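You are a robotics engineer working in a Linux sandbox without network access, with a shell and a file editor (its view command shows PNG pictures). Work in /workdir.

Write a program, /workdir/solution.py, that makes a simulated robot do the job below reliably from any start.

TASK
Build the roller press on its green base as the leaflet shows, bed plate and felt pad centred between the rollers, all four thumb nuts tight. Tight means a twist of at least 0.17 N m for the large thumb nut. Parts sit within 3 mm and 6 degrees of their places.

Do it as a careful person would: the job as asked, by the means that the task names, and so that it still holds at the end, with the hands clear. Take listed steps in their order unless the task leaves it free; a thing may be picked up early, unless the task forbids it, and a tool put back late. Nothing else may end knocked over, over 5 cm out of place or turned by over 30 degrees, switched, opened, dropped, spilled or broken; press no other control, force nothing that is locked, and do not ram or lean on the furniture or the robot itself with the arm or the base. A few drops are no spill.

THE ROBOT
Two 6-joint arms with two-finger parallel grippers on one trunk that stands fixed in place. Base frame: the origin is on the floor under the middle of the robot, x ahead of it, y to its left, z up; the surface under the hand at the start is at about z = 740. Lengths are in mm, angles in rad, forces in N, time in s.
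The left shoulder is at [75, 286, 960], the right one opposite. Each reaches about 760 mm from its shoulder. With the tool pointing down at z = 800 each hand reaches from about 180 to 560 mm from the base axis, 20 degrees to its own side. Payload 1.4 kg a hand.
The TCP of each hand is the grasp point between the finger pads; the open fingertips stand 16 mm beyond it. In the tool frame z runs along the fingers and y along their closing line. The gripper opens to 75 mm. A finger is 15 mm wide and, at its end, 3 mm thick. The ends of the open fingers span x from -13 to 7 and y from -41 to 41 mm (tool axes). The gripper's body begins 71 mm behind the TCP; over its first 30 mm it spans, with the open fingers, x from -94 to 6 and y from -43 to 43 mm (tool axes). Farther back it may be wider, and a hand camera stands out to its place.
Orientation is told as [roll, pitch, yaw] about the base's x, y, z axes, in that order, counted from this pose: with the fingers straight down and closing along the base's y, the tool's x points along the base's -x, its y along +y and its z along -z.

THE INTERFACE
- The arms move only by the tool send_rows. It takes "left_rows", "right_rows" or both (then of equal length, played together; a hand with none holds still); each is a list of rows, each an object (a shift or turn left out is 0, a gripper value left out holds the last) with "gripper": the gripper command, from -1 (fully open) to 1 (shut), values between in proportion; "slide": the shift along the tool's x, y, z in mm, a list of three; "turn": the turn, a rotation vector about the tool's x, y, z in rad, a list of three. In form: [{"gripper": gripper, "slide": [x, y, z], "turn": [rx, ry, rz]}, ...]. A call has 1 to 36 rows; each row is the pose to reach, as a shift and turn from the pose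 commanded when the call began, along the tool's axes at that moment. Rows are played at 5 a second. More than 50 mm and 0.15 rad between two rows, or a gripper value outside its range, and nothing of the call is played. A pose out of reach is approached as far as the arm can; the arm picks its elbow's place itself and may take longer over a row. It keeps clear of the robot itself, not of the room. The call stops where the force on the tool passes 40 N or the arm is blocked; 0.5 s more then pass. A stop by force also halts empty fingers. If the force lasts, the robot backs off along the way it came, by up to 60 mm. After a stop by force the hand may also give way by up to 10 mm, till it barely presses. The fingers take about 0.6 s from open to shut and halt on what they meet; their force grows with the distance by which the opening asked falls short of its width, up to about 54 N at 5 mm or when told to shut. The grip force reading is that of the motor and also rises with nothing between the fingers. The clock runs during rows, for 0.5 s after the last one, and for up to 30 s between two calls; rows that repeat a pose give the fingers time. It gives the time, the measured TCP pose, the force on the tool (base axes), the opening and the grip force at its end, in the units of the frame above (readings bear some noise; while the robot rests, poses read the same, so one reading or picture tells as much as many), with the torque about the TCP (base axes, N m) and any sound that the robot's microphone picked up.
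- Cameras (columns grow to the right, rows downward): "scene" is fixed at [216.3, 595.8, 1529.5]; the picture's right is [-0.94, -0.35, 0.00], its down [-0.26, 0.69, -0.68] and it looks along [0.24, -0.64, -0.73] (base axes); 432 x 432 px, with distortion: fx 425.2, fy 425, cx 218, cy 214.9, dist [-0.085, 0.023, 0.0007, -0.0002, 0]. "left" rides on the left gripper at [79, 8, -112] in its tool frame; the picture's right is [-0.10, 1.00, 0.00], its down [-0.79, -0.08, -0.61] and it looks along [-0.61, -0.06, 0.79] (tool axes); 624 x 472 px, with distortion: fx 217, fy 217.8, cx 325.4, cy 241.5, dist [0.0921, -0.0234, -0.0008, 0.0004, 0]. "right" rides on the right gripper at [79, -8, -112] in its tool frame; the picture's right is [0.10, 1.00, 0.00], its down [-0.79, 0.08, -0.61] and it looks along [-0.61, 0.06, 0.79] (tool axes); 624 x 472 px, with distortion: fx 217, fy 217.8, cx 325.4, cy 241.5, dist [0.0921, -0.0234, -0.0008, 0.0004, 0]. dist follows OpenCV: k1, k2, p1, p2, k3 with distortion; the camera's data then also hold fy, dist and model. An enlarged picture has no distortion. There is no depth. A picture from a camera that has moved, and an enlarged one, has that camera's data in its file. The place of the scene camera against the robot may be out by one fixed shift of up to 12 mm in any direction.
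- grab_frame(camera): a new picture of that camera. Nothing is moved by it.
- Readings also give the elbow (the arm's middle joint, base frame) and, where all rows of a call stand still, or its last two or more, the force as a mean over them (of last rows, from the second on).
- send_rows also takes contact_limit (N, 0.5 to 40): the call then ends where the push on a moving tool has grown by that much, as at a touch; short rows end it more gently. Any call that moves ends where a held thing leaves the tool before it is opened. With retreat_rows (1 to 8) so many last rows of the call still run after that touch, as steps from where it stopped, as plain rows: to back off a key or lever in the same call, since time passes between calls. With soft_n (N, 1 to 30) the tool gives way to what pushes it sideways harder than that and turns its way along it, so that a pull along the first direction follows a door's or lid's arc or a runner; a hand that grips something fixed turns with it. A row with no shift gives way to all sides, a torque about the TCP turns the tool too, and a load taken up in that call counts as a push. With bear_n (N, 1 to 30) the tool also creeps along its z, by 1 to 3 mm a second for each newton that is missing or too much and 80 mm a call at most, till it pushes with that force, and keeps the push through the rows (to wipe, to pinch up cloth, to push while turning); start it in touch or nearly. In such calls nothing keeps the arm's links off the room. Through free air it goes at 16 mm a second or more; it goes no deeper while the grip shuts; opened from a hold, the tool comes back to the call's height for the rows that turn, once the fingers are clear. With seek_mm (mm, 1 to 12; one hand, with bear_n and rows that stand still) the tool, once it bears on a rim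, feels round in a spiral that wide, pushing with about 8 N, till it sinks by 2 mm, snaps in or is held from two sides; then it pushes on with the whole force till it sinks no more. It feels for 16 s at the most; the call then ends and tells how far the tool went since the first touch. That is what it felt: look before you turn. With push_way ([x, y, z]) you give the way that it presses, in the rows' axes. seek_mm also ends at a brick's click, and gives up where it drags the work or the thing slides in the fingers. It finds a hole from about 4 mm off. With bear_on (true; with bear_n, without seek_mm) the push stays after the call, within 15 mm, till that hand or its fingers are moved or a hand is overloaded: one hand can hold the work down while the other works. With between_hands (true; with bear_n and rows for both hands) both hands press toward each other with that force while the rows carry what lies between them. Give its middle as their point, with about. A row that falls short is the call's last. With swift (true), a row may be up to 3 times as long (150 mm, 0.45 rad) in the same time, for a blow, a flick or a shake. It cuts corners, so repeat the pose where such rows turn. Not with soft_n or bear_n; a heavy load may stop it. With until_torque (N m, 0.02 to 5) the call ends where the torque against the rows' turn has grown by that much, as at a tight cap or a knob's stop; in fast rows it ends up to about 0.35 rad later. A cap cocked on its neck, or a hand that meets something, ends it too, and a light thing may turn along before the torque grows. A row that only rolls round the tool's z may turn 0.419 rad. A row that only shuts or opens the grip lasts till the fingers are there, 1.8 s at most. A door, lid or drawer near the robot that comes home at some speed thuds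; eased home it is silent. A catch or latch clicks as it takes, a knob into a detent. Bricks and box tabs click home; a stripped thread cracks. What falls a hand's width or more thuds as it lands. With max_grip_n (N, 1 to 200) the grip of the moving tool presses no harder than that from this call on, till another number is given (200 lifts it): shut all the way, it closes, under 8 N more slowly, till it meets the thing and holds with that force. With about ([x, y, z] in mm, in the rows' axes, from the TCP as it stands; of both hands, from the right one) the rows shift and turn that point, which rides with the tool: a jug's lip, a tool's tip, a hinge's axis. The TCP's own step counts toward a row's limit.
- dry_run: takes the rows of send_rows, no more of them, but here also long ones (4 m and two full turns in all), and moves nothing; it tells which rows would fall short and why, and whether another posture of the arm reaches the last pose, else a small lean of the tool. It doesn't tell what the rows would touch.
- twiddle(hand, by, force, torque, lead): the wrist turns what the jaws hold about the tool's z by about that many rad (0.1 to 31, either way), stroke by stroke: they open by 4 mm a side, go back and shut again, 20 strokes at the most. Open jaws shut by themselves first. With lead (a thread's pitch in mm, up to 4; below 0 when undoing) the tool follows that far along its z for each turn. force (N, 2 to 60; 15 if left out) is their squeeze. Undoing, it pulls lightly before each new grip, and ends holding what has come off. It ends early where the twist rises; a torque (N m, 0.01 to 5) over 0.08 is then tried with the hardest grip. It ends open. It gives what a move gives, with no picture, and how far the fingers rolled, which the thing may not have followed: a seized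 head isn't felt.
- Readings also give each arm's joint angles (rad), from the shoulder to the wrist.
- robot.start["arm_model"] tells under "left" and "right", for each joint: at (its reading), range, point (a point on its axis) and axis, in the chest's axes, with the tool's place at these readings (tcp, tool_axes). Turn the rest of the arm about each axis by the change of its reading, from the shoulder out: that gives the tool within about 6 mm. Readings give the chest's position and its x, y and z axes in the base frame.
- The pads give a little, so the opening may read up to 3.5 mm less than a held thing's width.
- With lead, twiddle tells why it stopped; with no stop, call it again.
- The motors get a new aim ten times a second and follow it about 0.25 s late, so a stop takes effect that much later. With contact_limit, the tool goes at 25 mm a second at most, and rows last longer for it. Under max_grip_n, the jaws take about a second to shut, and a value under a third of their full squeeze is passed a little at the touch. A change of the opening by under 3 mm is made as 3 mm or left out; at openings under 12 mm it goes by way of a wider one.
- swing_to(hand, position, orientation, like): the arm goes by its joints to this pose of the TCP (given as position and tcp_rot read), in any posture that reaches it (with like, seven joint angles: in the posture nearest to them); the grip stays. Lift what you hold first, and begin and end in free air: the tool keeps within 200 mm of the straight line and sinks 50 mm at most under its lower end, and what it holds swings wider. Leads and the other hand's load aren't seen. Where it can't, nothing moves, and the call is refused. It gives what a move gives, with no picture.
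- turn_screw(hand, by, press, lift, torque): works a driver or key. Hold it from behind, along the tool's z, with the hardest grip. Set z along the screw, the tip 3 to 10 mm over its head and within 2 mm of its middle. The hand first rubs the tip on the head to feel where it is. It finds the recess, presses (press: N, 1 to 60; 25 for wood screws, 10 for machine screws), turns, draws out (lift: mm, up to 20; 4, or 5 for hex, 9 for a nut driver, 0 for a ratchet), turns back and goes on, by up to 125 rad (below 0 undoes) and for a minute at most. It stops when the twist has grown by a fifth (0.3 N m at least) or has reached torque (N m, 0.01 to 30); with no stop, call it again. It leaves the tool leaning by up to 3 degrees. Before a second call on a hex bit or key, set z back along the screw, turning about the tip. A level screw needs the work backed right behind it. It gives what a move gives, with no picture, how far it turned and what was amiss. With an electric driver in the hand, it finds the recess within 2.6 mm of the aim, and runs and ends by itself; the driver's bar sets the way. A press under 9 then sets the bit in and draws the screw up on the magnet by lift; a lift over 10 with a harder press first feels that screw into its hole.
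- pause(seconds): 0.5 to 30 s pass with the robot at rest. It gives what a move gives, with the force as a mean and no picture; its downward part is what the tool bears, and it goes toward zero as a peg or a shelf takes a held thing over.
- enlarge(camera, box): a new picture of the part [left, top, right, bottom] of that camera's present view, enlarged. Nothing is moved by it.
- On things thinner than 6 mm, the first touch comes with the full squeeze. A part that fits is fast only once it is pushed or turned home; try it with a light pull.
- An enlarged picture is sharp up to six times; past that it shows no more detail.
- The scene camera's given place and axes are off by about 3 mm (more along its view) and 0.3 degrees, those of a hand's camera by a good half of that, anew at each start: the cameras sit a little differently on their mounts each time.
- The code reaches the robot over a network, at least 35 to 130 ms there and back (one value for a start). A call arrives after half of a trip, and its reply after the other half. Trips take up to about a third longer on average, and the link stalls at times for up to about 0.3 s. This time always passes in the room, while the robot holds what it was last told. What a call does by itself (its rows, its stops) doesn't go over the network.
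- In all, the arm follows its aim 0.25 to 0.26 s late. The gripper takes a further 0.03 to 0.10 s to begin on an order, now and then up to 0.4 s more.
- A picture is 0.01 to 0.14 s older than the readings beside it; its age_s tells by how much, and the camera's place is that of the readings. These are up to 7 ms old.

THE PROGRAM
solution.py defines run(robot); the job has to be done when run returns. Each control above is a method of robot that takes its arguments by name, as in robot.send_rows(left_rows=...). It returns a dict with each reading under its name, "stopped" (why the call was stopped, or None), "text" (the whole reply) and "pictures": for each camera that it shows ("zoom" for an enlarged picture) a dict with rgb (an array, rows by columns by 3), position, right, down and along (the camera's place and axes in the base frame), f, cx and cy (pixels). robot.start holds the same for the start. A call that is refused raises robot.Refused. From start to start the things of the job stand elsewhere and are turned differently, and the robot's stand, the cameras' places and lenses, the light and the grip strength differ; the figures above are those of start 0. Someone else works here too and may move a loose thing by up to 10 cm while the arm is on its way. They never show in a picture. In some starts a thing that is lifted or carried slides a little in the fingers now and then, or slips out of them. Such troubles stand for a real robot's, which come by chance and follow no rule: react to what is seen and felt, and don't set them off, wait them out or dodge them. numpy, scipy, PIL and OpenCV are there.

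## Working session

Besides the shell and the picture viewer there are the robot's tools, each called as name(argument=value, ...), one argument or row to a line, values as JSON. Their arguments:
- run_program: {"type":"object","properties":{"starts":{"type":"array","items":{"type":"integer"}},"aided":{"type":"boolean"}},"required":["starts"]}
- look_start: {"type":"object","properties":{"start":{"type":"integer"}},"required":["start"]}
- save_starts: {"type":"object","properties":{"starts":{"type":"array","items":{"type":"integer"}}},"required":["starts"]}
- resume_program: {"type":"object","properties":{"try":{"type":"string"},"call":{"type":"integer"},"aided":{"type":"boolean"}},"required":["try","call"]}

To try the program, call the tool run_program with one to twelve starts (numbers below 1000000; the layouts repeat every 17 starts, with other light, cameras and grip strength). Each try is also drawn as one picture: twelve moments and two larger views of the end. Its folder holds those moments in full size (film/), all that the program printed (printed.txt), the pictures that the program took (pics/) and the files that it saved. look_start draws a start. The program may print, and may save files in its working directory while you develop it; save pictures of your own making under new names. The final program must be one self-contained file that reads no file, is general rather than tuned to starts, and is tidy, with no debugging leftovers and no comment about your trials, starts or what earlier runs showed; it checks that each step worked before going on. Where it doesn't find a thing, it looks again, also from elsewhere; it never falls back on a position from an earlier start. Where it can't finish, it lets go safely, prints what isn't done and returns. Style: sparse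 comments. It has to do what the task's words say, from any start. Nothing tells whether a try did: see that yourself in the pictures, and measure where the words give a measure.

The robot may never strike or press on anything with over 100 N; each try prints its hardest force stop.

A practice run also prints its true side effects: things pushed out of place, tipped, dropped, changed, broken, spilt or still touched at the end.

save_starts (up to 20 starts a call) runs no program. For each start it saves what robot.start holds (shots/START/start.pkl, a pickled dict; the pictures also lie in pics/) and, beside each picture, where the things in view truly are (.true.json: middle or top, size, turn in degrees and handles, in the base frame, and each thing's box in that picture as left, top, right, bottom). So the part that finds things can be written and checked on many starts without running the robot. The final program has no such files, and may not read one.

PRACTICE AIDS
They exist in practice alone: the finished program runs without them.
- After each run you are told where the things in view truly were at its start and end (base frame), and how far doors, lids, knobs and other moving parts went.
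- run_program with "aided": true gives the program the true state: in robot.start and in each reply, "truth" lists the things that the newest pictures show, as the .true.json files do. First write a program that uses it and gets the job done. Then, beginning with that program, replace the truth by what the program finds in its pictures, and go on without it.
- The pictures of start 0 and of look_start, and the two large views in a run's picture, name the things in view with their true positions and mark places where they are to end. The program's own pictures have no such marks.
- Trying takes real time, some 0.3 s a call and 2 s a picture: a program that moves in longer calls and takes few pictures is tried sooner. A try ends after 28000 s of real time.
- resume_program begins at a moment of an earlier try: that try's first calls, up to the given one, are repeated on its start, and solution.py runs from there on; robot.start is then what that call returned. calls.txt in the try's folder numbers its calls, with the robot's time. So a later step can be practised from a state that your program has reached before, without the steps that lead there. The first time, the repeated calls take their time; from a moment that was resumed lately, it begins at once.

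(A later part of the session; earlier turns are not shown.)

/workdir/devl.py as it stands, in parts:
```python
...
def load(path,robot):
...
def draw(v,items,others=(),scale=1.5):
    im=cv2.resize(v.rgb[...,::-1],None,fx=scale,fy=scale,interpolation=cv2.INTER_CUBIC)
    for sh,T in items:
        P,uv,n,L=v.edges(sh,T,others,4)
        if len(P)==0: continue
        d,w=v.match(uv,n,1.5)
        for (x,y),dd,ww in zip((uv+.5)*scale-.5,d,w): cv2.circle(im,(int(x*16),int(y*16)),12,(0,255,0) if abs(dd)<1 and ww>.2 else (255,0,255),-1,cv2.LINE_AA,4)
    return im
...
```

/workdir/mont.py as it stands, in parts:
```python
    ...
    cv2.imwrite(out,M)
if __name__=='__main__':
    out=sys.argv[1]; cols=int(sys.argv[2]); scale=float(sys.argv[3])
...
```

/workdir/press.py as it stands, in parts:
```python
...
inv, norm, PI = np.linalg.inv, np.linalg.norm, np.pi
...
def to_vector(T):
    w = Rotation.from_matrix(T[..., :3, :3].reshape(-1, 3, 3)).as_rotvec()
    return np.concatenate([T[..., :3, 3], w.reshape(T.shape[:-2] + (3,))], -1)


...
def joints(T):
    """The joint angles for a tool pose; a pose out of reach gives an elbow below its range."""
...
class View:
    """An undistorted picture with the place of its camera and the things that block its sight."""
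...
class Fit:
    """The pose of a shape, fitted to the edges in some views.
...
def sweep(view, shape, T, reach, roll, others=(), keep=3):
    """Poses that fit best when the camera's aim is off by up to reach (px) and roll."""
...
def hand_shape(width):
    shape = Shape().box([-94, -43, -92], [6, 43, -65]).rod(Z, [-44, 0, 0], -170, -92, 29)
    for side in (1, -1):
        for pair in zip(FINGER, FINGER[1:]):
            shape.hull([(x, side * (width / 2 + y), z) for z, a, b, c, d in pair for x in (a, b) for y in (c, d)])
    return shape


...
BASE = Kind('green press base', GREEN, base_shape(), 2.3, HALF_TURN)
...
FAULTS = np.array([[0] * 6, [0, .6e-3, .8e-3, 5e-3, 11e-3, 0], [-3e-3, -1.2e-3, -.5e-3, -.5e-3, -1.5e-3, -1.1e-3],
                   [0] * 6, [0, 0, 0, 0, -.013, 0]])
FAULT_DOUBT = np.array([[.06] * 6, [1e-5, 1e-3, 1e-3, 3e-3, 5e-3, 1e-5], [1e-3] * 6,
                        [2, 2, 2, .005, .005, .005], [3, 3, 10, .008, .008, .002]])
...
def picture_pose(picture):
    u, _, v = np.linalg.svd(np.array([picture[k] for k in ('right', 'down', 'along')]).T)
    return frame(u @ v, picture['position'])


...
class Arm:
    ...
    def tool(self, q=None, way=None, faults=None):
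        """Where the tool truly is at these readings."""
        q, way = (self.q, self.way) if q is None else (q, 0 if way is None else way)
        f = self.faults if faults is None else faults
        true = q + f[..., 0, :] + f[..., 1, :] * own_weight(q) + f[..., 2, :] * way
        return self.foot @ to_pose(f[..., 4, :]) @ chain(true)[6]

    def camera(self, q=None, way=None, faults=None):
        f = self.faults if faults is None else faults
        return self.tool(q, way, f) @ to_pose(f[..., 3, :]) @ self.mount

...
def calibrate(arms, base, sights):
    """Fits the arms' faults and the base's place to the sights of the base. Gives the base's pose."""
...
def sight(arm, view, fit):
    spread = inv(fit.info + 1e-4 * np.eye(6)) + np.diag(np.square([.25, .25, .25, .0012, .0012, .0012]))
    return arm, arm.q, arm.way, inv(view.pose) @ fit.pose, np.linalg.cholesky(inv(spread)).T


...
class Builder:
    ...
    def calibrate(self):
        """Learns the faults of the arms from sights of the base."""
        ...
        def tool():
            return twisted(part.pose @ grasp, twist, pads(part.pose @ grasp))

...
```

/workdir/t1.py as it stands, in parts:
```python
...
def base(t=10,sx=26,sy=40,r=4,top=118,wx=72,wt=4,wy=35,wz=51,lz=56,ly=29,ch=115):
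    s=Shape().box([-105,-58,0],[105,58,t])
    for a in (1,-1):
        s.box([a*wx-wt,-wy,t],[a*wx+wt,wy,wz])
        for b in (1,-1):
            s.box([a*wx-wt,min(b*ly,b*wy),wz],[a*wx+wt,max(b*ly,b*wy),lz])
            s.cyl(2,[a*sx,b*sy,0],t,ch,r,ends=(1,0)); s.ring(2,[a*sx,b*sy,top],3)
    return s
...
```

View /workdir/tmp/m.jpg

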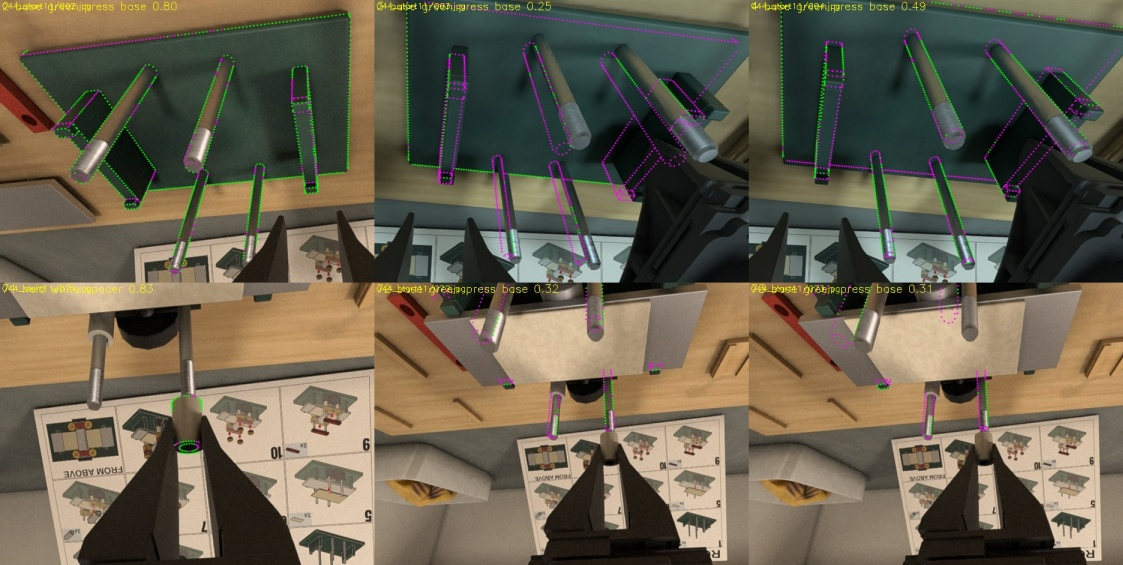

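```bash
cd /workdir; cat src/c_vision.py
```

```text
# ---------------------------------------------------------------- pictures

class View:
    """An undistorted picture with the place of its camera and the things that block its sight."""

    def __init__(self, picture, pose, blockers=(), wood=None):
        self.rgb, self.pose, self.blockers, self.wood = picture['rgb'], pose, list(blockers), wood
        self.f, self.centre = picture['f'], np.array([picture['cx'], picture['cy']])
        self.size = np.array(self.rgb.shape[1::-1])
        self.tone = np.sqrt(self.rgb.astype(np.float32) + 4)
        smooth = cv2.GaussianBlur(self.tone, (0, 0), 0.9)
        self.gx, self.gy = cv2.Scharr(smooth, -1, 1, 0) / 32, cv2.Scharr(smooth, -1, 0, 1) / 32
        self.noise = float(np.median(norm(self.gx[::3, ::3], axis=2))) + 0.01
        self.maps = {}

    @property
    def eye(self):
        return self.pose[:3, 3]

    def coarser(self, scale):
        if scale > 0.85:
            return self
        cx, cy = (self.centre + 0.5) * scale - 0.5
        rgb = cv2.resize(self.rgb, None, fx=scale, fy=scale, interpolation=cv2.INTER_AREA)
        return View(dict(rgb=rgb, f=self.f * scale, cx=cx, cy=cy), self.pose, self.blockers, self.wood)

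    def pixels(self, P):
        return self.centre + self.f * P[..., :2] / np.maximum(P[..., 2:], 1)

    def project(self, P):
        return self.pixels(carry(inv(self.pose), P))

    def inside(self, uv, margin=3):
        return ((uv > margin) & (uv < self.size - 1 - margin)).all(-1)

    def tints(self, rgb):
        """Redness, yellowness and brightness as against the board's wood."""
        r, g, b = np.moveaxis(np.log((rgb + 4) / (self.wood + 4)), -1, 0)
        return np.stack([r - g, g - b, g], -1)

    def colours(self, P, others=()):
        """The picture's colours at a grid of points; not a number where these are out of sight."""
        flat = P.reshape(-1, 3)
        uv = self.project(flat).astype(np.float32)
        seen = self.inside(uv, 1) & (self.rgb.max(2) > 0)[tuple(np.clip(uv.round().astype(int), 0, self.size - 1).T[::-1])]
        seen[seen] = self.free(flat[seen], others)
        rgb = cv2.remap(self.rgb.astype(np.float32), uv.reshape(P.shape[:2] + (2,)), None, cv2.INTER_LINEAR)
        return np.where(seen.reshape(P.shape[:2] + (1,)), rgb, np.nan)

    def free(self, P, others=()):
        seen = np.ones(len(P), bool)
        for shape, T, grow in self.blockers + list(others):
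            back = inv(T)
            seen &= ~shape.hides(carry(back, self.eye), carry(back, P), grow)
        return seen

    def edges(self, shape, T, others=(), spacing=5):
        """The visible edge points of a shape: own coordinates, pixels, normals in the picture, weights."""
        eye = carry(inv(T), self.eye)
        P, D = shape.outline(eye, max(1., spacing * norm(eye) / self.f))
        M = inv(self.pose) @ T
        C, D = carry(M, P), D @ M[:3, :3].T
        uv = self.pixels(C)
        t = D[:, :2] - (uv - self.centre) / self.f * D[:, 2:]
        weight = norm(t, axis=1)
        keep = np.flatnonzero((C[:, 2] > 15) & (weight > 0.15) & self.inside(uv))
        keep = keep[~shape.hides(eye, P[keep]) & self.free(carry(T, P[keep]), others)]
        t = unit(t[keep])
        return P[keep], uv[keep], np.c_[-t[:, 1], t[:, 0]], np.minimum(1, weight[keep])

    def match(self, uv, normal, spread):
        """How far along each normal the likeliest edge lies, and how clear it is."""
        reach = int(2 * spread + 1.5)
        steps = np.arange(-reach - 1, reach + 2)
        along = np.c_[normal[:, 1], -normal[:, 0]]
        gx = gy = 0
        for side in (-1.5, 0, 1.5):
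            at = ((uv + side * along)[:, None] + steps[:, None] * normal[:, None]).astype(np.float32)
            gx = gx + cv2.remap(self.gx, at, None, cv2.INTER_LINEAR) / 3
            gy = gy + cv2.remap(self.gy, at, None, cv2.INTER_LINEAR) / 3
        across, askew = (norm(gx * n[:, 0, None, None] + gy * n[:, 1, None, None], axis=2) for n in (normal, along))
        a, b, c = across[:, :-2], across[:, 1:-1], across[:, 2:]
        clear = np.maximum(b - 1.5 * askew[:, 1:-1] - self.noise, 0) * ((b >= a) & (b > c))
        clear /= clear + 4 * self.noise
        offset = steps[1:-1] + np.clip(0.5 * (a - c) / np.minimum(a - 2 * b + c, -1e-9), -1, 1)
        best = np.arange(len(uv)), (clear * np.sqrt(b) * np.exp(-0.5 * (steps[1:-1] / spread) ** 2)).argmax(1)
        return offset[best], clear[best]

    def edge_maps(self, blur):
        """Edge strength for twelve directions."""
        if blur not in self.maps:
            smooth = cv2.GaussianBlur(self.tone, (0, 0), max(0.9, 0.4 * blur))
            gx, gy = cv2.Scharr(smooth, -1, 1, 0) / 32, cv2.Scharr(smooth, -1, 0, 1) / 32
            xx, yy, xy = (cv2.transform(a * b, np.ones((1, 3))) for a, b in ((gx, gx), (gy, gy), (gx, gy)))
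            floor, maps = float(np.median(np.sqrt(xx + yy)[::3, ::3])) + 0.01, []
            for k in range(12):
                c, s = float(np.cos(k * PI / 12)), float(np.sin(k * PI / 12))
                across = np.maximum(xx * (c * c) + yy * (s * s) + xy * (2 * c * s), 0)
                e = np.maximum(np.sqrt(across) - 2 * np.sqrt(np.maximum(xx + yy - across, 0)) - floor, 0)
                maps.append(cv2.GaussianBlur(e / (e + 4 * floor), (0, 0), blur / 2))
            self.maps[blur] = np.array(maps)
        return self.maps[blur]

    def cells(self, u, v):
        return tuple(np.clip(np.round(c).astype(int), 0, size - 1) for c, size in zip((v, u), self.size[::-1]))

    def edginess(self, u, v, normal, blur):
        """Edge strength at some pixels; the first axis counts the edge points, which have these normals."""
        way = np.round(np.arctan2(normal[:, 1], normal[:, 0]) * 12 / PI).astype(int) % 12
        return self.edge_maps(blur)[(way.reshape((-1,) + (1,) * (u.ndim - 1)),) + self.cells(u, v)]

    def slide(self, uv, normal, reach, blur, tinted=None):
        """The shift in the picture that lays these edge points best on edges, and its score.
        tinted: points within the outline, and a map of where the colour suits them."""
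        steps = np.arange(-(reach // blur), reach // blur + 1) * blur

        def shifted(points):
            return points[:, 0, None, None] + steps, points[:, 1, None, None] + steps[:, None]

        score = self.edginess(*shifted(uv), normal, blur).mean(0)
        if tinted:
            score = score * (0.3 + tinted[1][self.cells(*shifted(tinted[0]))].mean(0))
        i, j = np.unravel_index(score.argmax(), score.shape)
        return score[i, j], steps[[j, i]]


class Fit:
    """The pose of a shape, fitted to the edges in some views.
    doubt: how far it may stray, in its own axes or in those of the pose about."""

    def __init__(self, views, shape, T, doubt=None, others=(), spreads=(8, 5, 3, 2, 1.5, 1.2), guess=None, about=None):
        first, self.score, self.count, self.info = T if guess is None else guess, 0., 0, np.eye(6) * 1e-4
        hold = np.diag(np.full(6, 1e-4) if doubt is None else 1 / np.square(doubt))
        if about is not None:
            A = to_vector(inv(about) @ first @ to_pose(1e-4 * np.eye(6)) @ inv(first) @ about) / 1e-4
            hold = A @ hold @ A.T
        for spread in spreads:
            seen = []
            for view in views:
                P, uv, n, w = view.edges(shape, T, others)
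                if len(P) > 3:
                    offset, clear = view.match(uv, n, spread)
                    seen.append((view, P, n, (n * uv).sum(1) + offset, clear, w))
            for k in range(3 if seen else 0):
                self.info, pull, hits, total = np.zeros((6, 6)), np.zeros(6), 0, 0
                for view, P, n, goal, clear, w in seen:
                    M = inv(view.pose) @ T
                    C = carry(M, P)
                    miss = goal - (n * view.pixels(C)).sum(1)
                    a = np.c_[n, -(n * C[:, :2]).sum(1) / C[:, 2]] * view.f / C[:, 2:] @ M[:3, :3]
                    J = np.c_[a, np.cross(P, a)]
                    trust = w * clear / (1 + (miss / (0.6 * spread * 0.8 ** k)) ** 2) ** 2
                    self.info += J.T @ (J * trust[:, None])
                    pull += J.T @ (trust * miss)
                    hits, total = hits + w @ (np.minimum(1, 2 * clear) * (np.abs(miss) < 1.2)), total + w.sum()
                self.score, self.count = hits / total, total
                T = T @ to_pose(np.linalg.solve(self.info + hold, pull + hold @ to_vector(inv(T) @ first)))
        self.pose = T


def sweep(view, shape, T, reach, roll, others=(), keep=3):
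    """Poses that fit best when the camera's aim is off by up to reach (px) and roll."""
    P, uv, n, _ = view.edges(shape, T, others, 9)
    if len(P) < 12:
        return []
    middle, found = carry(T, P.mean(0)), []
    sight, distance = unit(middle - view.eye), norm(middle - view.eye)
    span = norm(uv - uv.mean(0), axis=1).max()
    blur = int(np.clip(reach / 14, 2, 7))
    step = 1.5 * blur / span
    for angle in np.arange(-int(roll / step), int(roll / step) + 1) * step:
        for scale in (1 - step, 1, 1 + step) if roll > 0.05 else (1,):
            about = shift(*(view.eye + sight * distance * scale)) @ to_pose(np.r_[0, 0, 0, angle * sight])
            U = about @ shift(*-middle) @ T
            moved = view.project(carry(U, P))
            score, d = view.slide(moved, n, int(reach), blur)
            a, b = (unit(view.pose[:3, :3] @ np.r_[moved.mean(0) + e - view.centre, view.f]) for e in (0, d))
            found.append((score, shift(*view.eye) @ to_pose(np.r_[0, 0, 0, np.cross(a, b)]) @ shift(*-view.eye) @ U))
    return [U for _, U in sorted(found, key=lambda f: -f[0])[:keep]]


def search(view, shape, poses, reach, others=(), keep=3, core=None, suits=None):
    """The best of these poses, each shifted level by up to reach (mm) to where it fits the picture."""
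    found = []
    for T in poses:
        P, uv, n, _ = view.edges(shape, T, others, 7)
        if len(P) >= 8:
            middle = carry(T, P.mean(0))
            pixels = reach * view.f / norm(middle - view.eye)
            tinted = None if core is None else (view.project(carry(T, core)), suits)
            score, d = view.slide(uv, n, int(pixels), int(np.clip(pixels / 10, 2, 5)), tinted)
            ray = view.pose[:3, :3] @ np.r_[view.project(middle) + d - view.centre, view.f]
            found.append((score, shift(*(view.eye + ray * (middle - view.eye)[Z] / ray[Z] - middle)) @ T))
    return [U for _, U in sorted(found, key=lambda f: -f[0])[:keep]]


def scatter(view, shape, T, spread, others=(), keep=5):
    """Poses near a given one that fit the picture best, all unlike each other. spread: how far to look, in its own axes."""
    P, _, n, w = view.edges(shape, T, others, 9)
    if len(P) < 8:
        return []
    U = T @ to_pose(RNG.uniform(-1, 1, (2500, 6)) * spread)
    for blur, count in ((5, 25), (2, keep)):
        uv = view.project(carry(U, P))
        score, best = w @ view.edginess(*uv.T, n, blur), []
        for _ in range(count):
            best.append(U[score.argmax()])
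            score[np.abs(((uv - uv[score.argmax()]) * n).sum(-1)).mean(1) < 0.5 * blur + 0.5] = 0
        U = (np.array(best)[:, None] @ to_pose(RNG.normal(0, 0.1, (count, 100, 6)) * spread)).reshape(-1, 4, 4)
    return best
```

```bash
cd /workdir; for s in 0 2 12 14 16 15 4 7 8 9 11; do echo -n "$s: "; grep "misses" runs/044_start$s/log.txt | cut -c1-15 | tr '\n' ' '; grep "^   base" runs/044_start$s/log.txt | python -c "
import sys,re,numpy as np
v=[[float(x) for x in re.findall(r'-?\d+\.?\d*(?:e-?\d+)?',l)][:4] for l in sys.stdin]; v=np.array(v); v=v[v[:,0]>.5]
print('rms',np.sqrt((v[:,1:]**2).mean(0)).round(1),'max',np.abs(v[:,1:]).max(0), 'n>4',(np.linalg.norm(v[:,1:],axis=1)>4).sum())"; done; grep -v "align\|  step" runs/044_start12/log.txt | sed -n '/draw_near/,$p' | cut -c1-150 | head -150
```

```text
0:  misses 2.89 [5 rms [0.6 0.6 0.5] max [1.5 2.2 1.5] n>4 0
2:  misses 2.22 [5 rms [0.7 0.9 0.4] max [2.1 2.7 1. ] n>4 0
12:  misses 11.52 [ rms [1.  2.9 0.8] max [ 2.7 10.3  2.4] n>4 8
14:  misses 2.16 [5 rms [0.8 0.6 0.5] max [2.  2.  1.8] n>4 0
16:  misses 2.45 [5 rms [0.9 0.8 0.5] max [1.9 3.7 1.2] n>4 0
15:  misses 2.86 [5 rms [0.7 1.  0.6] max [2.  2.1 1.4] n>4 0
4:  misses 2.61 [4 rms [0.7 0.5 0.5] max [2.  1.8 1.1] n>4 0
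7:  misses 6.04 [5 rms [0.9 0.6 0.6] max [2.5 1.4 1.8] n>4 0
8:  misses 3.39 [4 rms [0.8 1.2 0.5] max [1.9 2.7 1.8] n>4 0
9:  misses 3.42 [4 rms [0.9 0.7 0.4] max [2.  1.6 0.8] n>4 0
11:  misses 20.51 [ rms [0.6 2.4 0.9] max [1.2 7.4 2.8] n>4 1
STEP draw_near  213.1
 site [-120.  -15.]
 plan 1.1 [377.2 116.  755.9] l w23/47 0°/1.87>0°/2.08 @[370. 270. 756.]
   refit 0.8 0.7 [ 1.3 -1.2 -0.1] [ 0.     0.001 -0.002]
   gripped 22.2 59.0 [-2.2  0.7 -0.7] [ 0.    -0.007 -0.003]
   held 0.74 [ 0.    -0.092  0.003] [0.    0.004 0.   ] 22.2
   held 0.79 [ 0.5  0.1 -0.4] [ 0.001  0.004 -0.   ] 22.2
 plan 1.1 [391.5  73.1 756. ] l w23/47 0°/1.65>0°/1.70 @[415. 240. 756.]
   refit 0.91 0.81 [ 0.7 -0.7 -0.1] [0.001 0.001 0.066]
   gripped 22.6 59.2 [-0.4 -0.1 -0.8] [ 0.    -0.003 -0.   ]
   held 0.67 [-0.4 -0.  -0.6] [0.    0.037 0.   ] 22.6
   held 0.68 [-0.056  0.001 -0.054] [-0.    -0.002 -0.   ] 22.6
 plan 1.1 [378.2  -2.6 755.9] l w23/47 0°/1.27>0°/1.80 @[430. 300. 756.]
   refit 0.94 0.98 [-1.7 -1.  -0.1] [0.001 0.002 0.049]
   gripped 22.6 59.1 [-1.3 -1.5 -2.5] [ 0.009  0.003 -0.   ]
   held 0.7 [ 0.125 -0.071  0.104] [0.001 0.007 0.   ] 22.6
   held 0.74 [0.022 0.073 0.02 ] [-0.     0.006 -0.   ] 22.6
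 plan 1.1 [388.6 190.2 755.9] l w23/47 0°/1.88>0°/2.12 @[370. 360. 756.]
   refit 0.88 0.82 [-0.6 -1.  -0.1] [0.    0.001 0.004]
   gripped 22.2 58.7 [-1.3  0.7 -1.2] [ 0.002  0.003 -0.002]
   held 0.63 [ 0.174 -0.063  0.142] [0.001 0.009 0.   ] 22.2
   held 0.63 [0.054 0.    0.041] [0.    0.007 0.   ] 22.2
   base 0.85 [ 1.3 -5.4 -0.7] [-0.004 -0.     0.001]
   base 0.79 [-0.7  0.8  0.4] [ 0.002  0.001 -0.002]
   base 0.85 [1.5 0.5 0.3] [-0.002 -0.003 -0.   ]
 slid [-112.1  -15.5]
CHECKPOINT s0d call 190
STEP deliver black saddle 354.7
 plan 4.71 [313.3 182.  761.3] l w14/38 20°/2.47>10°/1.24 d0
   refit 0.81 0.73 [ 1.3 -0.6  0.6] [-0.012  0.001 -0.001]
   gripped 13.0 59.4 [-0.2  0.1 -0.5] [0.001 0.002 0.001]
   held 0.75 [ 0.3 -0.4  0.1] [-0.014 -0.005 -0.003] 13.0
   held 0.83 [ 0.1   -0.094 -0.043] [-0.003 -0.006 -0.   ] 13.0
   base 0.8 [-0.9 -3.9 -0.7] [-0.001  0.002  0.004]
   entered 1.16 1.14 [0.9 1.3]
   WIGGLED 0.22 [2.9 3.5]
   held 0.82 [-0.023 -0.091  0.019] [-0.001  0.001 -0.   ] 13.0
   base 0.82 [ 0.3 -7.1 -0.4] [-0.005  0.001  0.007]
   entered 1.99 -0.28 [ 2.3 -0.4]
   WIGGLED -4.87 [ 1.3 -1.2]
   WIGGLED again 51.4 77.25 [ 1.1 -5.1]
   held 0.87 [ 0.162  0.055 -0.089] [ 0.002 -0.012 -0.001] 13.0
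   base 0.84 [-0.3 -0.1 -0.6] [-0.005  0.004 -0.001]
   entered 1.43 -0.65 [-2.1  0.8]
   WIGGLED -0.69 [-2.1  0.1]
   held 0.87 [ 0.004 -0.006  0.014] [-0.001  0.001  0.002] 13.0
   base 0.83 [-0.  -1.6 -0.3] [-0.006  0.003 -0.   ]
   entered 1.33 -0.97 [0.8 1.5]
   WIGGLED -1.2 [0.8 2.4]
   held 0.86 [-0.053 -0.045  0.123] [ 0.     0.007 -0.   ] 13.0
   base 0.82 [ 0.2 -0.4 -0.7] [-0.004  0.001 -0.002]
   entered 1.52 -0.8 [4.3 1.9]
   WIGGLED -0.55 [4.  2.8]
   held 0.86 [-0.025  0.005  0.182] [-0.     0.007  0.001] 13.0
   base 0.83 [-0.3  0.6 -0.6] [-0.004  0.001 -0.002]
   entered 1.76 -0.23 [-1.7  1.9]
   WIGGLED -0.59 [-2.2  2.9]
 TROUBLE the black saddle does not go to its seat
STEP deliver black saddle 536.8
  swing left False [-0.6 10.5  1.6  6.3 -4.6 -4.6]
 plan 4.54 [449.7 477.7 765. ] l w14/38 0°/1.24>0°/1.37 d3
   refit 0.94 0.85 [ 4.4  2.3 -0. ] [-0.012 -0.005  0.012]
   gripped 13.3 58.7 [-0.3 -0.3 -0.1] [-0.005 -0.004  0.   ]
   held 0.83 [0.192 0.095 0.195] [0.01  0.002 0.003] 13.3
   held 0.79 [-0.029  0.039  0.099] [ 0.002 -0.001  0.001] 13.3
   base 0.84 [-1.2  6.1 -0.6] [-0.003 -0.    -0.004]
   entered 1.68 -4.06 [ 0.5 -1.1]
   WIGGLED -9.72 [-0.2 -0.7]
   seated 5.71 [-1.  -0.3] [ -0.  33.  15. -16.  10.  -8.]
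     TRUTH released [ 0.3 42.  30. ] 180.0 0
   base 0.81 [-0.3  0.3 -0.1] [ 0.    -0.003  0.001]
   measure 0.72 0.73 94.7 [-0.4 -0.3 -0.3] [ 0.001 -0.007 -0.004]
CHECKPOINT s1 call 312
STEP deliver black saddle 608.2
 plan 18.44 [299.4 298.7 748.1] l w32/56 29°/2.48>60°/0.78 @[ 385. -195.  785.]; r w14/38 40°/2.45>50°/1.77 d0
   refit 0.75 0.71 [ 2.5  0.2 -0.6] [ 0.016  0.    -0.015]
   gripped 31.6 59.1 [-0.1  1.9  1.2] [-0.009 -0.    -0.   ]
   held 0.84 [-1.9 -0.2 -0.7] [ 0.003 -0.022 -0.007] 31.6
   held 0.82 [ 0.134  0.03  -0.025] [ 0.003 -0.003  0.003] 31.6
  swing right False [ 1.6 -0.2  2.2  1.9  1.2  0.5]
   refit 0.91 0.82 [-15.5  -3.4   0.5] [-0.002  0.001 -0.002]
   gripped 13.3 59.2 [-0.3  1.   1.4] [0.004 0.01  0.   ]
   held 0.89 [ 0.085  0.17  -0.205] [ 0.011 -0.014  0.009] 13.3
   held 0.92 [ 0.084  0.059 -0.04 ] [ 0.002 -0.     0.   ] 13.3
   base 0.89 [0.4 0.3 0.4] [-0.001 -0.004 -0.003]
   entered 1.6 -7.79 [-1.3 -0.3]
   seated 1.28 [-1.   0.4] [  4.  23.   7. -10.  16.   9.]
     TRUTH released [ 0.3 42.  30. ] 180.0 0
     TRUTH released [  0.7 -42.   30. ] 0.0 0
   base 0.87 [-0.3  0.9 -0.5] [-0.001 -0.003 -0.002]
   measure 0.73 0.63 49.35 [-0.1 -0.4 -0.1] [ 0.01   0.003 -0.005]
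CHECKPOINT s2 call 350
STEP deliver drive roller 677.4
 plan 5.28 [549.  294.7 771.2] l w30/54 11°/1.15>22°/1.80 d6
   refit 0.81 0.75 [8.4 2.5 0.5] [ 0.    -0.005  0.007]
   gripped 29.5 59.3 [-1.  -0.5 -0.5] [ 0.    -0.013 -0.001]
   held 0.69 [ 0.159 -0.041  0.28 ] [-0.     0.012  0.001] 29.5
   held 0.69 [0.  0.1 0.3] [-0.    -0.004  0.   ] 29.5
   base 0.83 [-0.1 -0.1  0.4] [-0.003  0.    -0.001]
   entered 1.47 -9.15 [-1. -2.]
   seated 0.95 [-0.8 -1.8] [-0.  1. -4. 13. 13.  2.]
     TRUTH released [ 1. -2. 40.] 0.0 27
   base 0.81 [-0.7  0.5  0.5] [0.001 0.001 0.   ]
   measure 0.81 0.73 178.77 [-2.  -0.4 -0.7] [-0.    -0.006  0.004]
CHECKPOINT s3 call 381
STEP deliver press bed plate 726.5
 plan 13.01 [ 614.6 -155.3  759.7] r w56/75 skew-0.20 50°/0.91>50°/1.66 d0
   refit 0.97 0.9 [-0.5  1.2 -0.1] [-0.002  0.001  0.   ]
   gripped 56.1 58.3 [-1.3  1.9  0.7] [-0.007  0.019  0.004]
   held 0.73 [ 4.1 -2.3  2.3] [ 0.055 -0.02  -0.023] 56.1
   held 0.7 [ 0.073  0.266 -0.253] [0.002 0.003 0.001] 55.9
   base 0.77 [-0.7  0.7  1. ] [-0.003  0.003 -0.002]
   entered 1.46 -0.99 [0.5 0.8]
   WIGGLED -2.94 [4.  2.1]
   seated 2.64 [1.4 1.3] [ 0.  0.  0.  0. 39.  0.]
     TRUTH released [ 1.1 -5.  62. ] 4.0 2
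   base 0.8 [-0.7  1.3 -0.5] [ 0.001  0.    -0.003]
   measure 0.6 0.43 167.34 [-0.4  5.1 -0. ] [ 0.    -0.     0.077]
CHECKPOINT s4 call 418
STEP centre  793.5
   base 0.76 [ 1.8 -9.4 -0.1] [-0.006 -0.001  0.003]
   measure 0.73 0.63 188.38 [-0.9 -4.4  0. ] [-0.    -0.     0.062]
  sheet [ 0.9  4.4 59. ] -0.06
     TRUTH centre [ 1.1 -5.  62. ] 4.0 2
 adjust 5.94 l w56/75 20°/1.90>20°/1.90 @[434.  94. 808.]
   base 0.71 [-2.7 10.1  0.1] [ 0.002  0.    -0.005]
   gripped 55.6 [ 2.6 -0.3  0.3] [-0.     0.021  0.005]
   moved [-0.6  0.4  1.6] [ 0.003 -0.003  0.007]
   base 0.79 [-0.3  1.1 -0.1] [0.002 0.001 0.002]
   measure 0.65 0.52 210.09 [ 1.4  0.3 -0. ] [0.    0.    0.019]
  sheet [-1.4 -0.3 59. ] -0.02
     TRUTH centre [ 2. -1. 62.] 1.0 6
CHECKPOINT s4c call 435
STEP deliver hard felt pad 826.9
 plan 9.73 [ 521.5 -132.7  757.1] r w54/75 30°/1.28>30°/1.32 d10
   refit 0.97 0.95 [-0.9  0.5  0.7] [ 0.001 -0.003 -0.002]
   gripped 53.5 7.0 [1.3 0.2 0.2] [0.    0.007 0.006]
   held 0.9 [0.3 0.7 0.7] [ 0.004 -0.007  0.01 ] 53.5
   held 0.95 [ 0.094 -0.102 -0.038] [-0.002  0.     0.001] 53.5
   base 0.72 [1.1 0.1 0.1] [ 0.     0.001 -0.   ]
   seated 2.15 [-0.3  0.5] [  1.   1.  -2. -12.  17.  15.]
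     TRUTH released [ 0. -1. 68.] 1.0 6
   base 0.75 [ 0.4  0.4 -0.7] [ 0.     0.001 -0.001]
   measure 0.4 0.3 98.1 [-0.152  0.023  0.   ] [-0.   -0.    0.02]
   base 0.69 [  2.6 -10.3  -0.2] [-0.006 -0.001  0.005]
   measure 0.6 0.46 131.35 [ 2.6 -9.1  0. ] [0.    0.    0.023]
CHECKPOINT s5 call 467
STEP centre  891.3
   base 0.2 [-1.4  1.9  0.4] [-0.001  0.     0.012]
   base 0.74 [-2.1  9.5 -0. ] [ 0.002 -0.001 -0.003]
```

```bash
cd /workdir; ls runs/044_start12/pics | head -30; ls runs/044_start12/pics | wc -l; head -50 runs/044_start12/calls.txt | cut -c1-170; cat runs/044_start12/pics/$(ls runs/044_start12/pics | grep json | sed -n 8p) | head -40; sed -n 1,26p runs/044_start12/log.txt
```

```text
000_left.json
000_left.png
000_right.json
000_right.png
000_scene.json
000_scene.png
003_zoom.json
003_zoom.png
004_zoom.json
004_zoom.png
007_zoom.json
007_zoom.png
010_zoom.json
010_zoom.png
012_zoom.json
012_zoom.png
016_zoom.json
016_zoom.png
018_zoom.json
018_zoom.png
021_zoom.json
021_zoom.png
023_zoom.json
023_zoom.png
026_zoom.json
026_zoom.png
028_zoom.json
028_zoom.png
032_zoom.json
032_zoom.png
746
1 1.6 s swing_to
2 2.6 s swing_to
3 2.8 s enlarge
4 2.9 s enlarge
5 7.0 s send_rows
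6 7.2 s enlarge
7 12.8 s send_rows
8 12.9 s enlarge
9 16.3 s send_rows
10 16.4 s enlarge
11 24.5 s send_rows
12 25.4 s send_rows
13 25.5 s enlarge
14 28.5 s send_rows
15 28.7 s enlarge
16 32.4 s send_rows
17 32.5 s enlarge
18 35.3 s send_rows
19 35.4 s enlarge
20 39.5 s send_rows
21 39.6 s enlarge
22 42.2 s send_rows
23 42.3 s enlarge
24 46.1 s send_rows
25 50.4 s send_rows
26 50.5 s enlarge
27 56.1 s send_rows
28 56.3 s enlarge
29 63.9 s send_rows
30 64.0 s enlarge
31 67.9 s send_rows
32 68.1 s enlarge
33 71.7 s send_rows
34 71.9 s enlarge
35 75.5 s send_rows
36 75.7 s enlarge
37 80.6 s send_rows
38 80.7 s enlarge
39 84.0 s send_rows
40 84.1 s enlarge
41 86.6 s send_rows
42 86.8 s enlarge
43 89.7 s send_rows
44 89.8 s enlarge
45 92.5 s send_rows
46 92.7 s enlarge
47 95.2 s send_rows
48 95.3 s enlarge
49 97.6 s send_rows
50 97.7 s enlarge
{"position": [416.9, 18.2, 1080.0], "right": [0.5238, -0.8327, -0.1796], "down": [-0.8352, -0.5435, 0.084], "along": [-0.1676, 0.1061, -0.9801], "f": 483.2, "cx": 124.7, "cy": 502.4, "age_s": 0.042}  swing left False [ -0.9  18.1 -19.7  24.4 -13.4 -23.5]
  swing right False [  8.8   3.2 -13.8  46.1  10.8 -53.1]
STEP find_base  2.6
CHECKPOINT s0find_base call 4
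STEP calibrate  2.6
    calib left 0.8
    calib left 0.68
    calib left 0.72
    calib left 0.75
    calib left 0.81
    calib left 0.87
    calib left 0.72
    calib left 0.81
    calib left 0.83
    calib right 0.78
    calib right 0.83
    calib right 0.78
    calib right 0.76
    calib right 0.73
    calib right 0.85
    calib right 0.82
    calib right 0.72
    calib right 0.75
 misses 11.52 [540.  107.8 749. ] 1.61
CHECKPOINT s0calibrate call 42
STEP survey  86.6
```

```bash
cd /workdir; cat > t12.py <<'E'
from devl import *
import json,glob
def pic(f):
    d=json.load(open(f)); d['rgb']=cv2.imread(f[:-5]+'.png')[...,::-1].copy(); return d
def replay(s,run='044'):
    b=load(f'runs/{run}_start{s}/s0calibrate.ck',None)
    fs=sorted(glob.glob(f'runs/{run}_start{s}/pics/0[0-5]?_zoom.json'))
    fs=[f for f in fs if json.load(open(f))['position'][2]<1400][:18]
    sights=[]; ims=[]
    for k,f in enumerate(fs):
        p=pic(f); arm=b.arms[k//9]; arm.q=joints(inv(arm.foot)@picture_pose(p)@inv(arm.mount)); arm.way=np.zeros(6)
        v=View(p,arm.camera(),[(hand_shape(75),arm.tool(),1.5)])
        fit=max((Fit([v],BASE.shape,T) for T in sweep(v,BASE.shape,b.base.pose,.15*v.f,.2,keep=6)+[b.base.pose]),key=lambda f:f.score)
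        print(k,arm.name,os.path.basename(f)[:3],'%.2f'%fit.score,round(fit.count),to_vector(inv(b.base.pose)@fit.pose).round(3),arm.q.round(2),p['age_s'])
        sights.append(sight(arm,v,fit)); cv2.imwrite('tmp/c%02d.jpg'%k,draw(v,[(BASE.shape,fit.pose)],(),1))
    return b,sights
if __name__=='__main__':
  for s in map(int,sys.argv[1:]):
    b,sights=replay(s)
    print([((a.faults-FAULTS)/FAULT_DOUBT).round(1)[[0,1,3,4]] for a in b.arms])
    B,m=calibrate(b.arms,b.base.pose,sights); print(m.round(1),B[:3,3])
E
python t12.py 12 11
```

```text
0 left 007 0.80 492 [-2.072  0.96  -1.063  0.002  0.001 -0.002] [-0.15  0.51  1.22  0.89  0.13 -0.11] 0.045
1 left 010 0.68 458 [-1.273 -1.159  1.791 -0.004 -0.001 -0.001] [-0.83  0.05  2.18  0.14 -0.33  1.75] 0.049
2 left 012 0.72 547 [-0.241  0.868 -0.097 -0.002 -0.002 -0.002] [-0.96  0.69  1.24  1.35 -0.58  1.53] 0.042
3 left 016 0.75 463 [ 0.593 -1.226  1.864 -0.002  0.002  0.002] [-0.22 -0.12  2.43 -0.18  0.   -1.59] 0.023
4 left 018 0.81 562 [-0.152  0.971 -0.771 -0.003 -0.001  0.002] [-0.8   0.44  1.45  0.78 -0.87 -1.77] 0.024
5 left 021 0.87 474 [ 0.976 -0.752  1.847 -0.001  0.002  0.003] [-0.01  0.33  1.59  1.08  0.3  -1.72] 0.033
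6 left 023 0.72 550 [ 1.079 -1.157  1.395 -0.001  0.001 -0.   ] [ 0.15  0.28  2.    0.19  0.66 -1.48] 0.048
7 left 026 0.81 651 [-2.709  1.621 -0.942  0.003  0.002 -0.006] [0.   0.49 1.29 0.86 0.81 0.  ] 0.045
8 left 028 0.83 629 [-1.086 -2.491 -1.145  0.001  0.001 -0.003] [-0.18  0.67  1.14  0.83  0.56  0.19] 0.048
9 right 032 0.78 456 [ 2.643  1.233 -0.528  0.    -0.002  0.003] [ 0.42  0.51  1.3   0.63 -0.22 -0.06] 0.021
10 right 035 0.83 423 [ 1.025  1.524 -1.073  0.001  0.003  0.004] [ 1.2   0.61  1.45  0.69  0.62 -1.65] 0.035
11 right 038 0.78 601 [-1.311 -1.173  0.801 -0.    -0.002 -0.004] [ 0.75  0.15  2.   -0.01  0.29  1.34] 0.028
12 right 040 0.76 627 [-1.437 -1.195 -0.413  0.002 -0.002 -0.003] [ 0.33  0.4   1.69  0.73 -0.46  1.89] 0.023
13 right 043 0.73 545 [ 1.03   1.325 -0.616  0.     0.003  0.003] [0.83 0.53 1.19 1.09 0.53 1.54] 0.051
14 right 045 0.85 670 [-1.229 -0.81  -1.041  0.001 -0.001 -0.001] [ 0.36  0.66  1.23  0.5  -0.65  0.53] 0.036
15 right 048 0.83 588 [ 0.818  0.82   1.007 -0.002  0.002  0.003] [ 0.7   0.18  2.1  -0.17 -0.16 -1.06] 0.023
16 right 050 0.72 519 [ 1.13   1.2   -0.179 -0.     0.002  0.003] [ 1.14  0.72  1.2   0.62  0.54 -1.44] 0.04
17 right 053 0.75 489 [-1.801 -1.004  0.265  0.001 -0.    -0.003] [ 1.1   0.58  1.35  1.01  0.38 -1.55] 0.04
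[array([[ 0.6, -0.1, -0.2,  1.7,  0.1, -0.3],
       [ 0. ,  1. ,  0.7,  0.8, -0.8,  0. ],
       [ 0.3, -0.4,  0.2,  0.4,  0.1,  0. ],
       [ 0.1,  1.4, -0.6, -0. ,  0.2,  0. ]]), array([[ 0.5,  0.2, -0. , -0. , -0.4,  0.7],
       [ 0. , -0.1, -0.1, -0.4,  0.8,  0. ],
       [-0.5,  0.2, -0.8, -0.5,  0.1,  0. ],
       [-0.1, -1.4,  0.3, -0.3,  0. ,  0. ]])]
[ 6.4  5.1  2.3  4.4  4.   3.4  1.9 11.  14.1  7.3  1.3  7.3  3.5  4.5  2.1  4.   3.8 14.5] [539.883 110.672 749.   ]
0 left 007 0.74 245 [-2.016  0.642 -0.107  0.003  0.001 -0.002] [-0.24  0.57  1.    1.16  0.44 -0.7 ] 0.054
1 left 008 0.78 366 [-1.66   0.537  0.103  0.002  0.001 -0.002] [-0.24  0.57  1.    1.16  0.44 -0.7 ] 0.054
2 left 010 0.79 300 [ 1.262 -1.207  0.596 -0.001  0.001  0.005] [-0.19  0.52  1.16  1.1   0.17 -0.91] 0.048
3 left 013 0.66 481 [-1.537  0.166  0.269 -0.001 -0.001 -0.006] [-0.38 -0.41  2.58 -0.01  0.28  1.26] 0.049
4 left 015 0.70 533 [-0.156  0.317 -0.287 -0.001 -0.001 -0.001] [-1.06  0.48  1.44  1.16 -0.51  1.09] 0.045
5 left 018 0.69 559 [ 1.476 -0.91   1.198 -0.001 -0.     0.003] [ 0.22 -0.18  2.46  0.14  0.6  -1.68] 0.044
6 left 020 0.81 409 [-0.353  1.064 -0.474  0.001 -0.003 -0.002] [-0.74  0.54  1.36  1.27 -0.85 -1.37] 0.043
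7 left 023 0.73 548 [-1.715  0.018  0.459 -0.002  0.003 -0.002] [-0.8  -0.16  2.09  0.57 -0.65 -1.49] 0.047
8 left 025 0.84 457 [ 1.    -0.002  0.102  0.002  0.003  0.003] [ 0.03  0.3   1.62  1.24  0.31 -1.43] 0.04
9 right 028 0.00 0 [ 0. -0.  0.  0.  0. -0.] [1.07 1.38 0.24 2.09 0.64 0.27] 0.044
10 right 030 0.30 115 [-44.802 -26.115  -4.074  -0.16    0.186  -0.086] [0.94 1.26 0.24 2.3  0.42 2.22] 0.036
11 right 034 0.89 339 [ 1.377  0.841  0.247  0.001 -0.002  0.004] [ 0.69  0.64  1.21  0.6  -0.09 -0.24] 0.041
12 right 037 0.86 441 [-1.546 -1.689  0.514  0.002 -0.002 -0.005] [ 0.27  0.52  1.5   1.06 -0.54  1.79] 0.036
13 right 039 0.76 610 [ 0.552  0.611 -0.615 -0.003  0.003  0.003] [ 0.91 -0.06  2.21  0.03  0.43  1.44] 0.028
14 right 042 0.77 617 [ 2.423  0.203  0.506 -0.001  0.002  0.005] [ 1.2   0.63  1.24  1.24  0.49 -1.87] 0.02
15 right 044 0.86 387 [-0.636 -0.912 -0.813 -0.004  0.001 -0.   ] [ 0.86 -0.04  2.33 -0.2  -0.04 -0.98] 0.039
16 right 047 0.90 363 [-0.048  4.152  1.531 -0.001 -0.002  0.002] [ 0.45  0.7   1.18  0.84 -0.9  -0.49] 0.049
17 right 049 0.77 632 [ 1.689  0.469  0.744  0.001 -0.002  0.002] [1.1  0.56 1.16 1.03 0.71 0.97] 0.031
[array([[ 0.8,  0. , -0. , -0.1,  0.6, -1.8],
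       [ 0. , -0. , -0.4, -0.7,  0.8, -0. ],
       [ 0.8, -0.5,  0. , -0.2, -0.1, -0.1],
       [ 0.1,  1.2,  0.1,  0.4,  0.6,  0. ]]), array([[ 0.7, -0. , -0.1, -1.8, -0.1, -0.8],
       [ 0. ,  0.2,  0.1, -0.3,  1. ,  0. ],
       [-0.3,  1. , -1.4,  0.3, -0.3, -0.2],
       [-0.1, -1.2,  0.1, -0.2, -0.1,  0. ]])]
[ 3.6  2.9  8.7  4.   5.6  3.5  3.2  1.8  2.7  0.  88.1  2.3  5.1  4.5 11.9 11.6  9.7  2.3] [462.364  99.718 749.   ]
```

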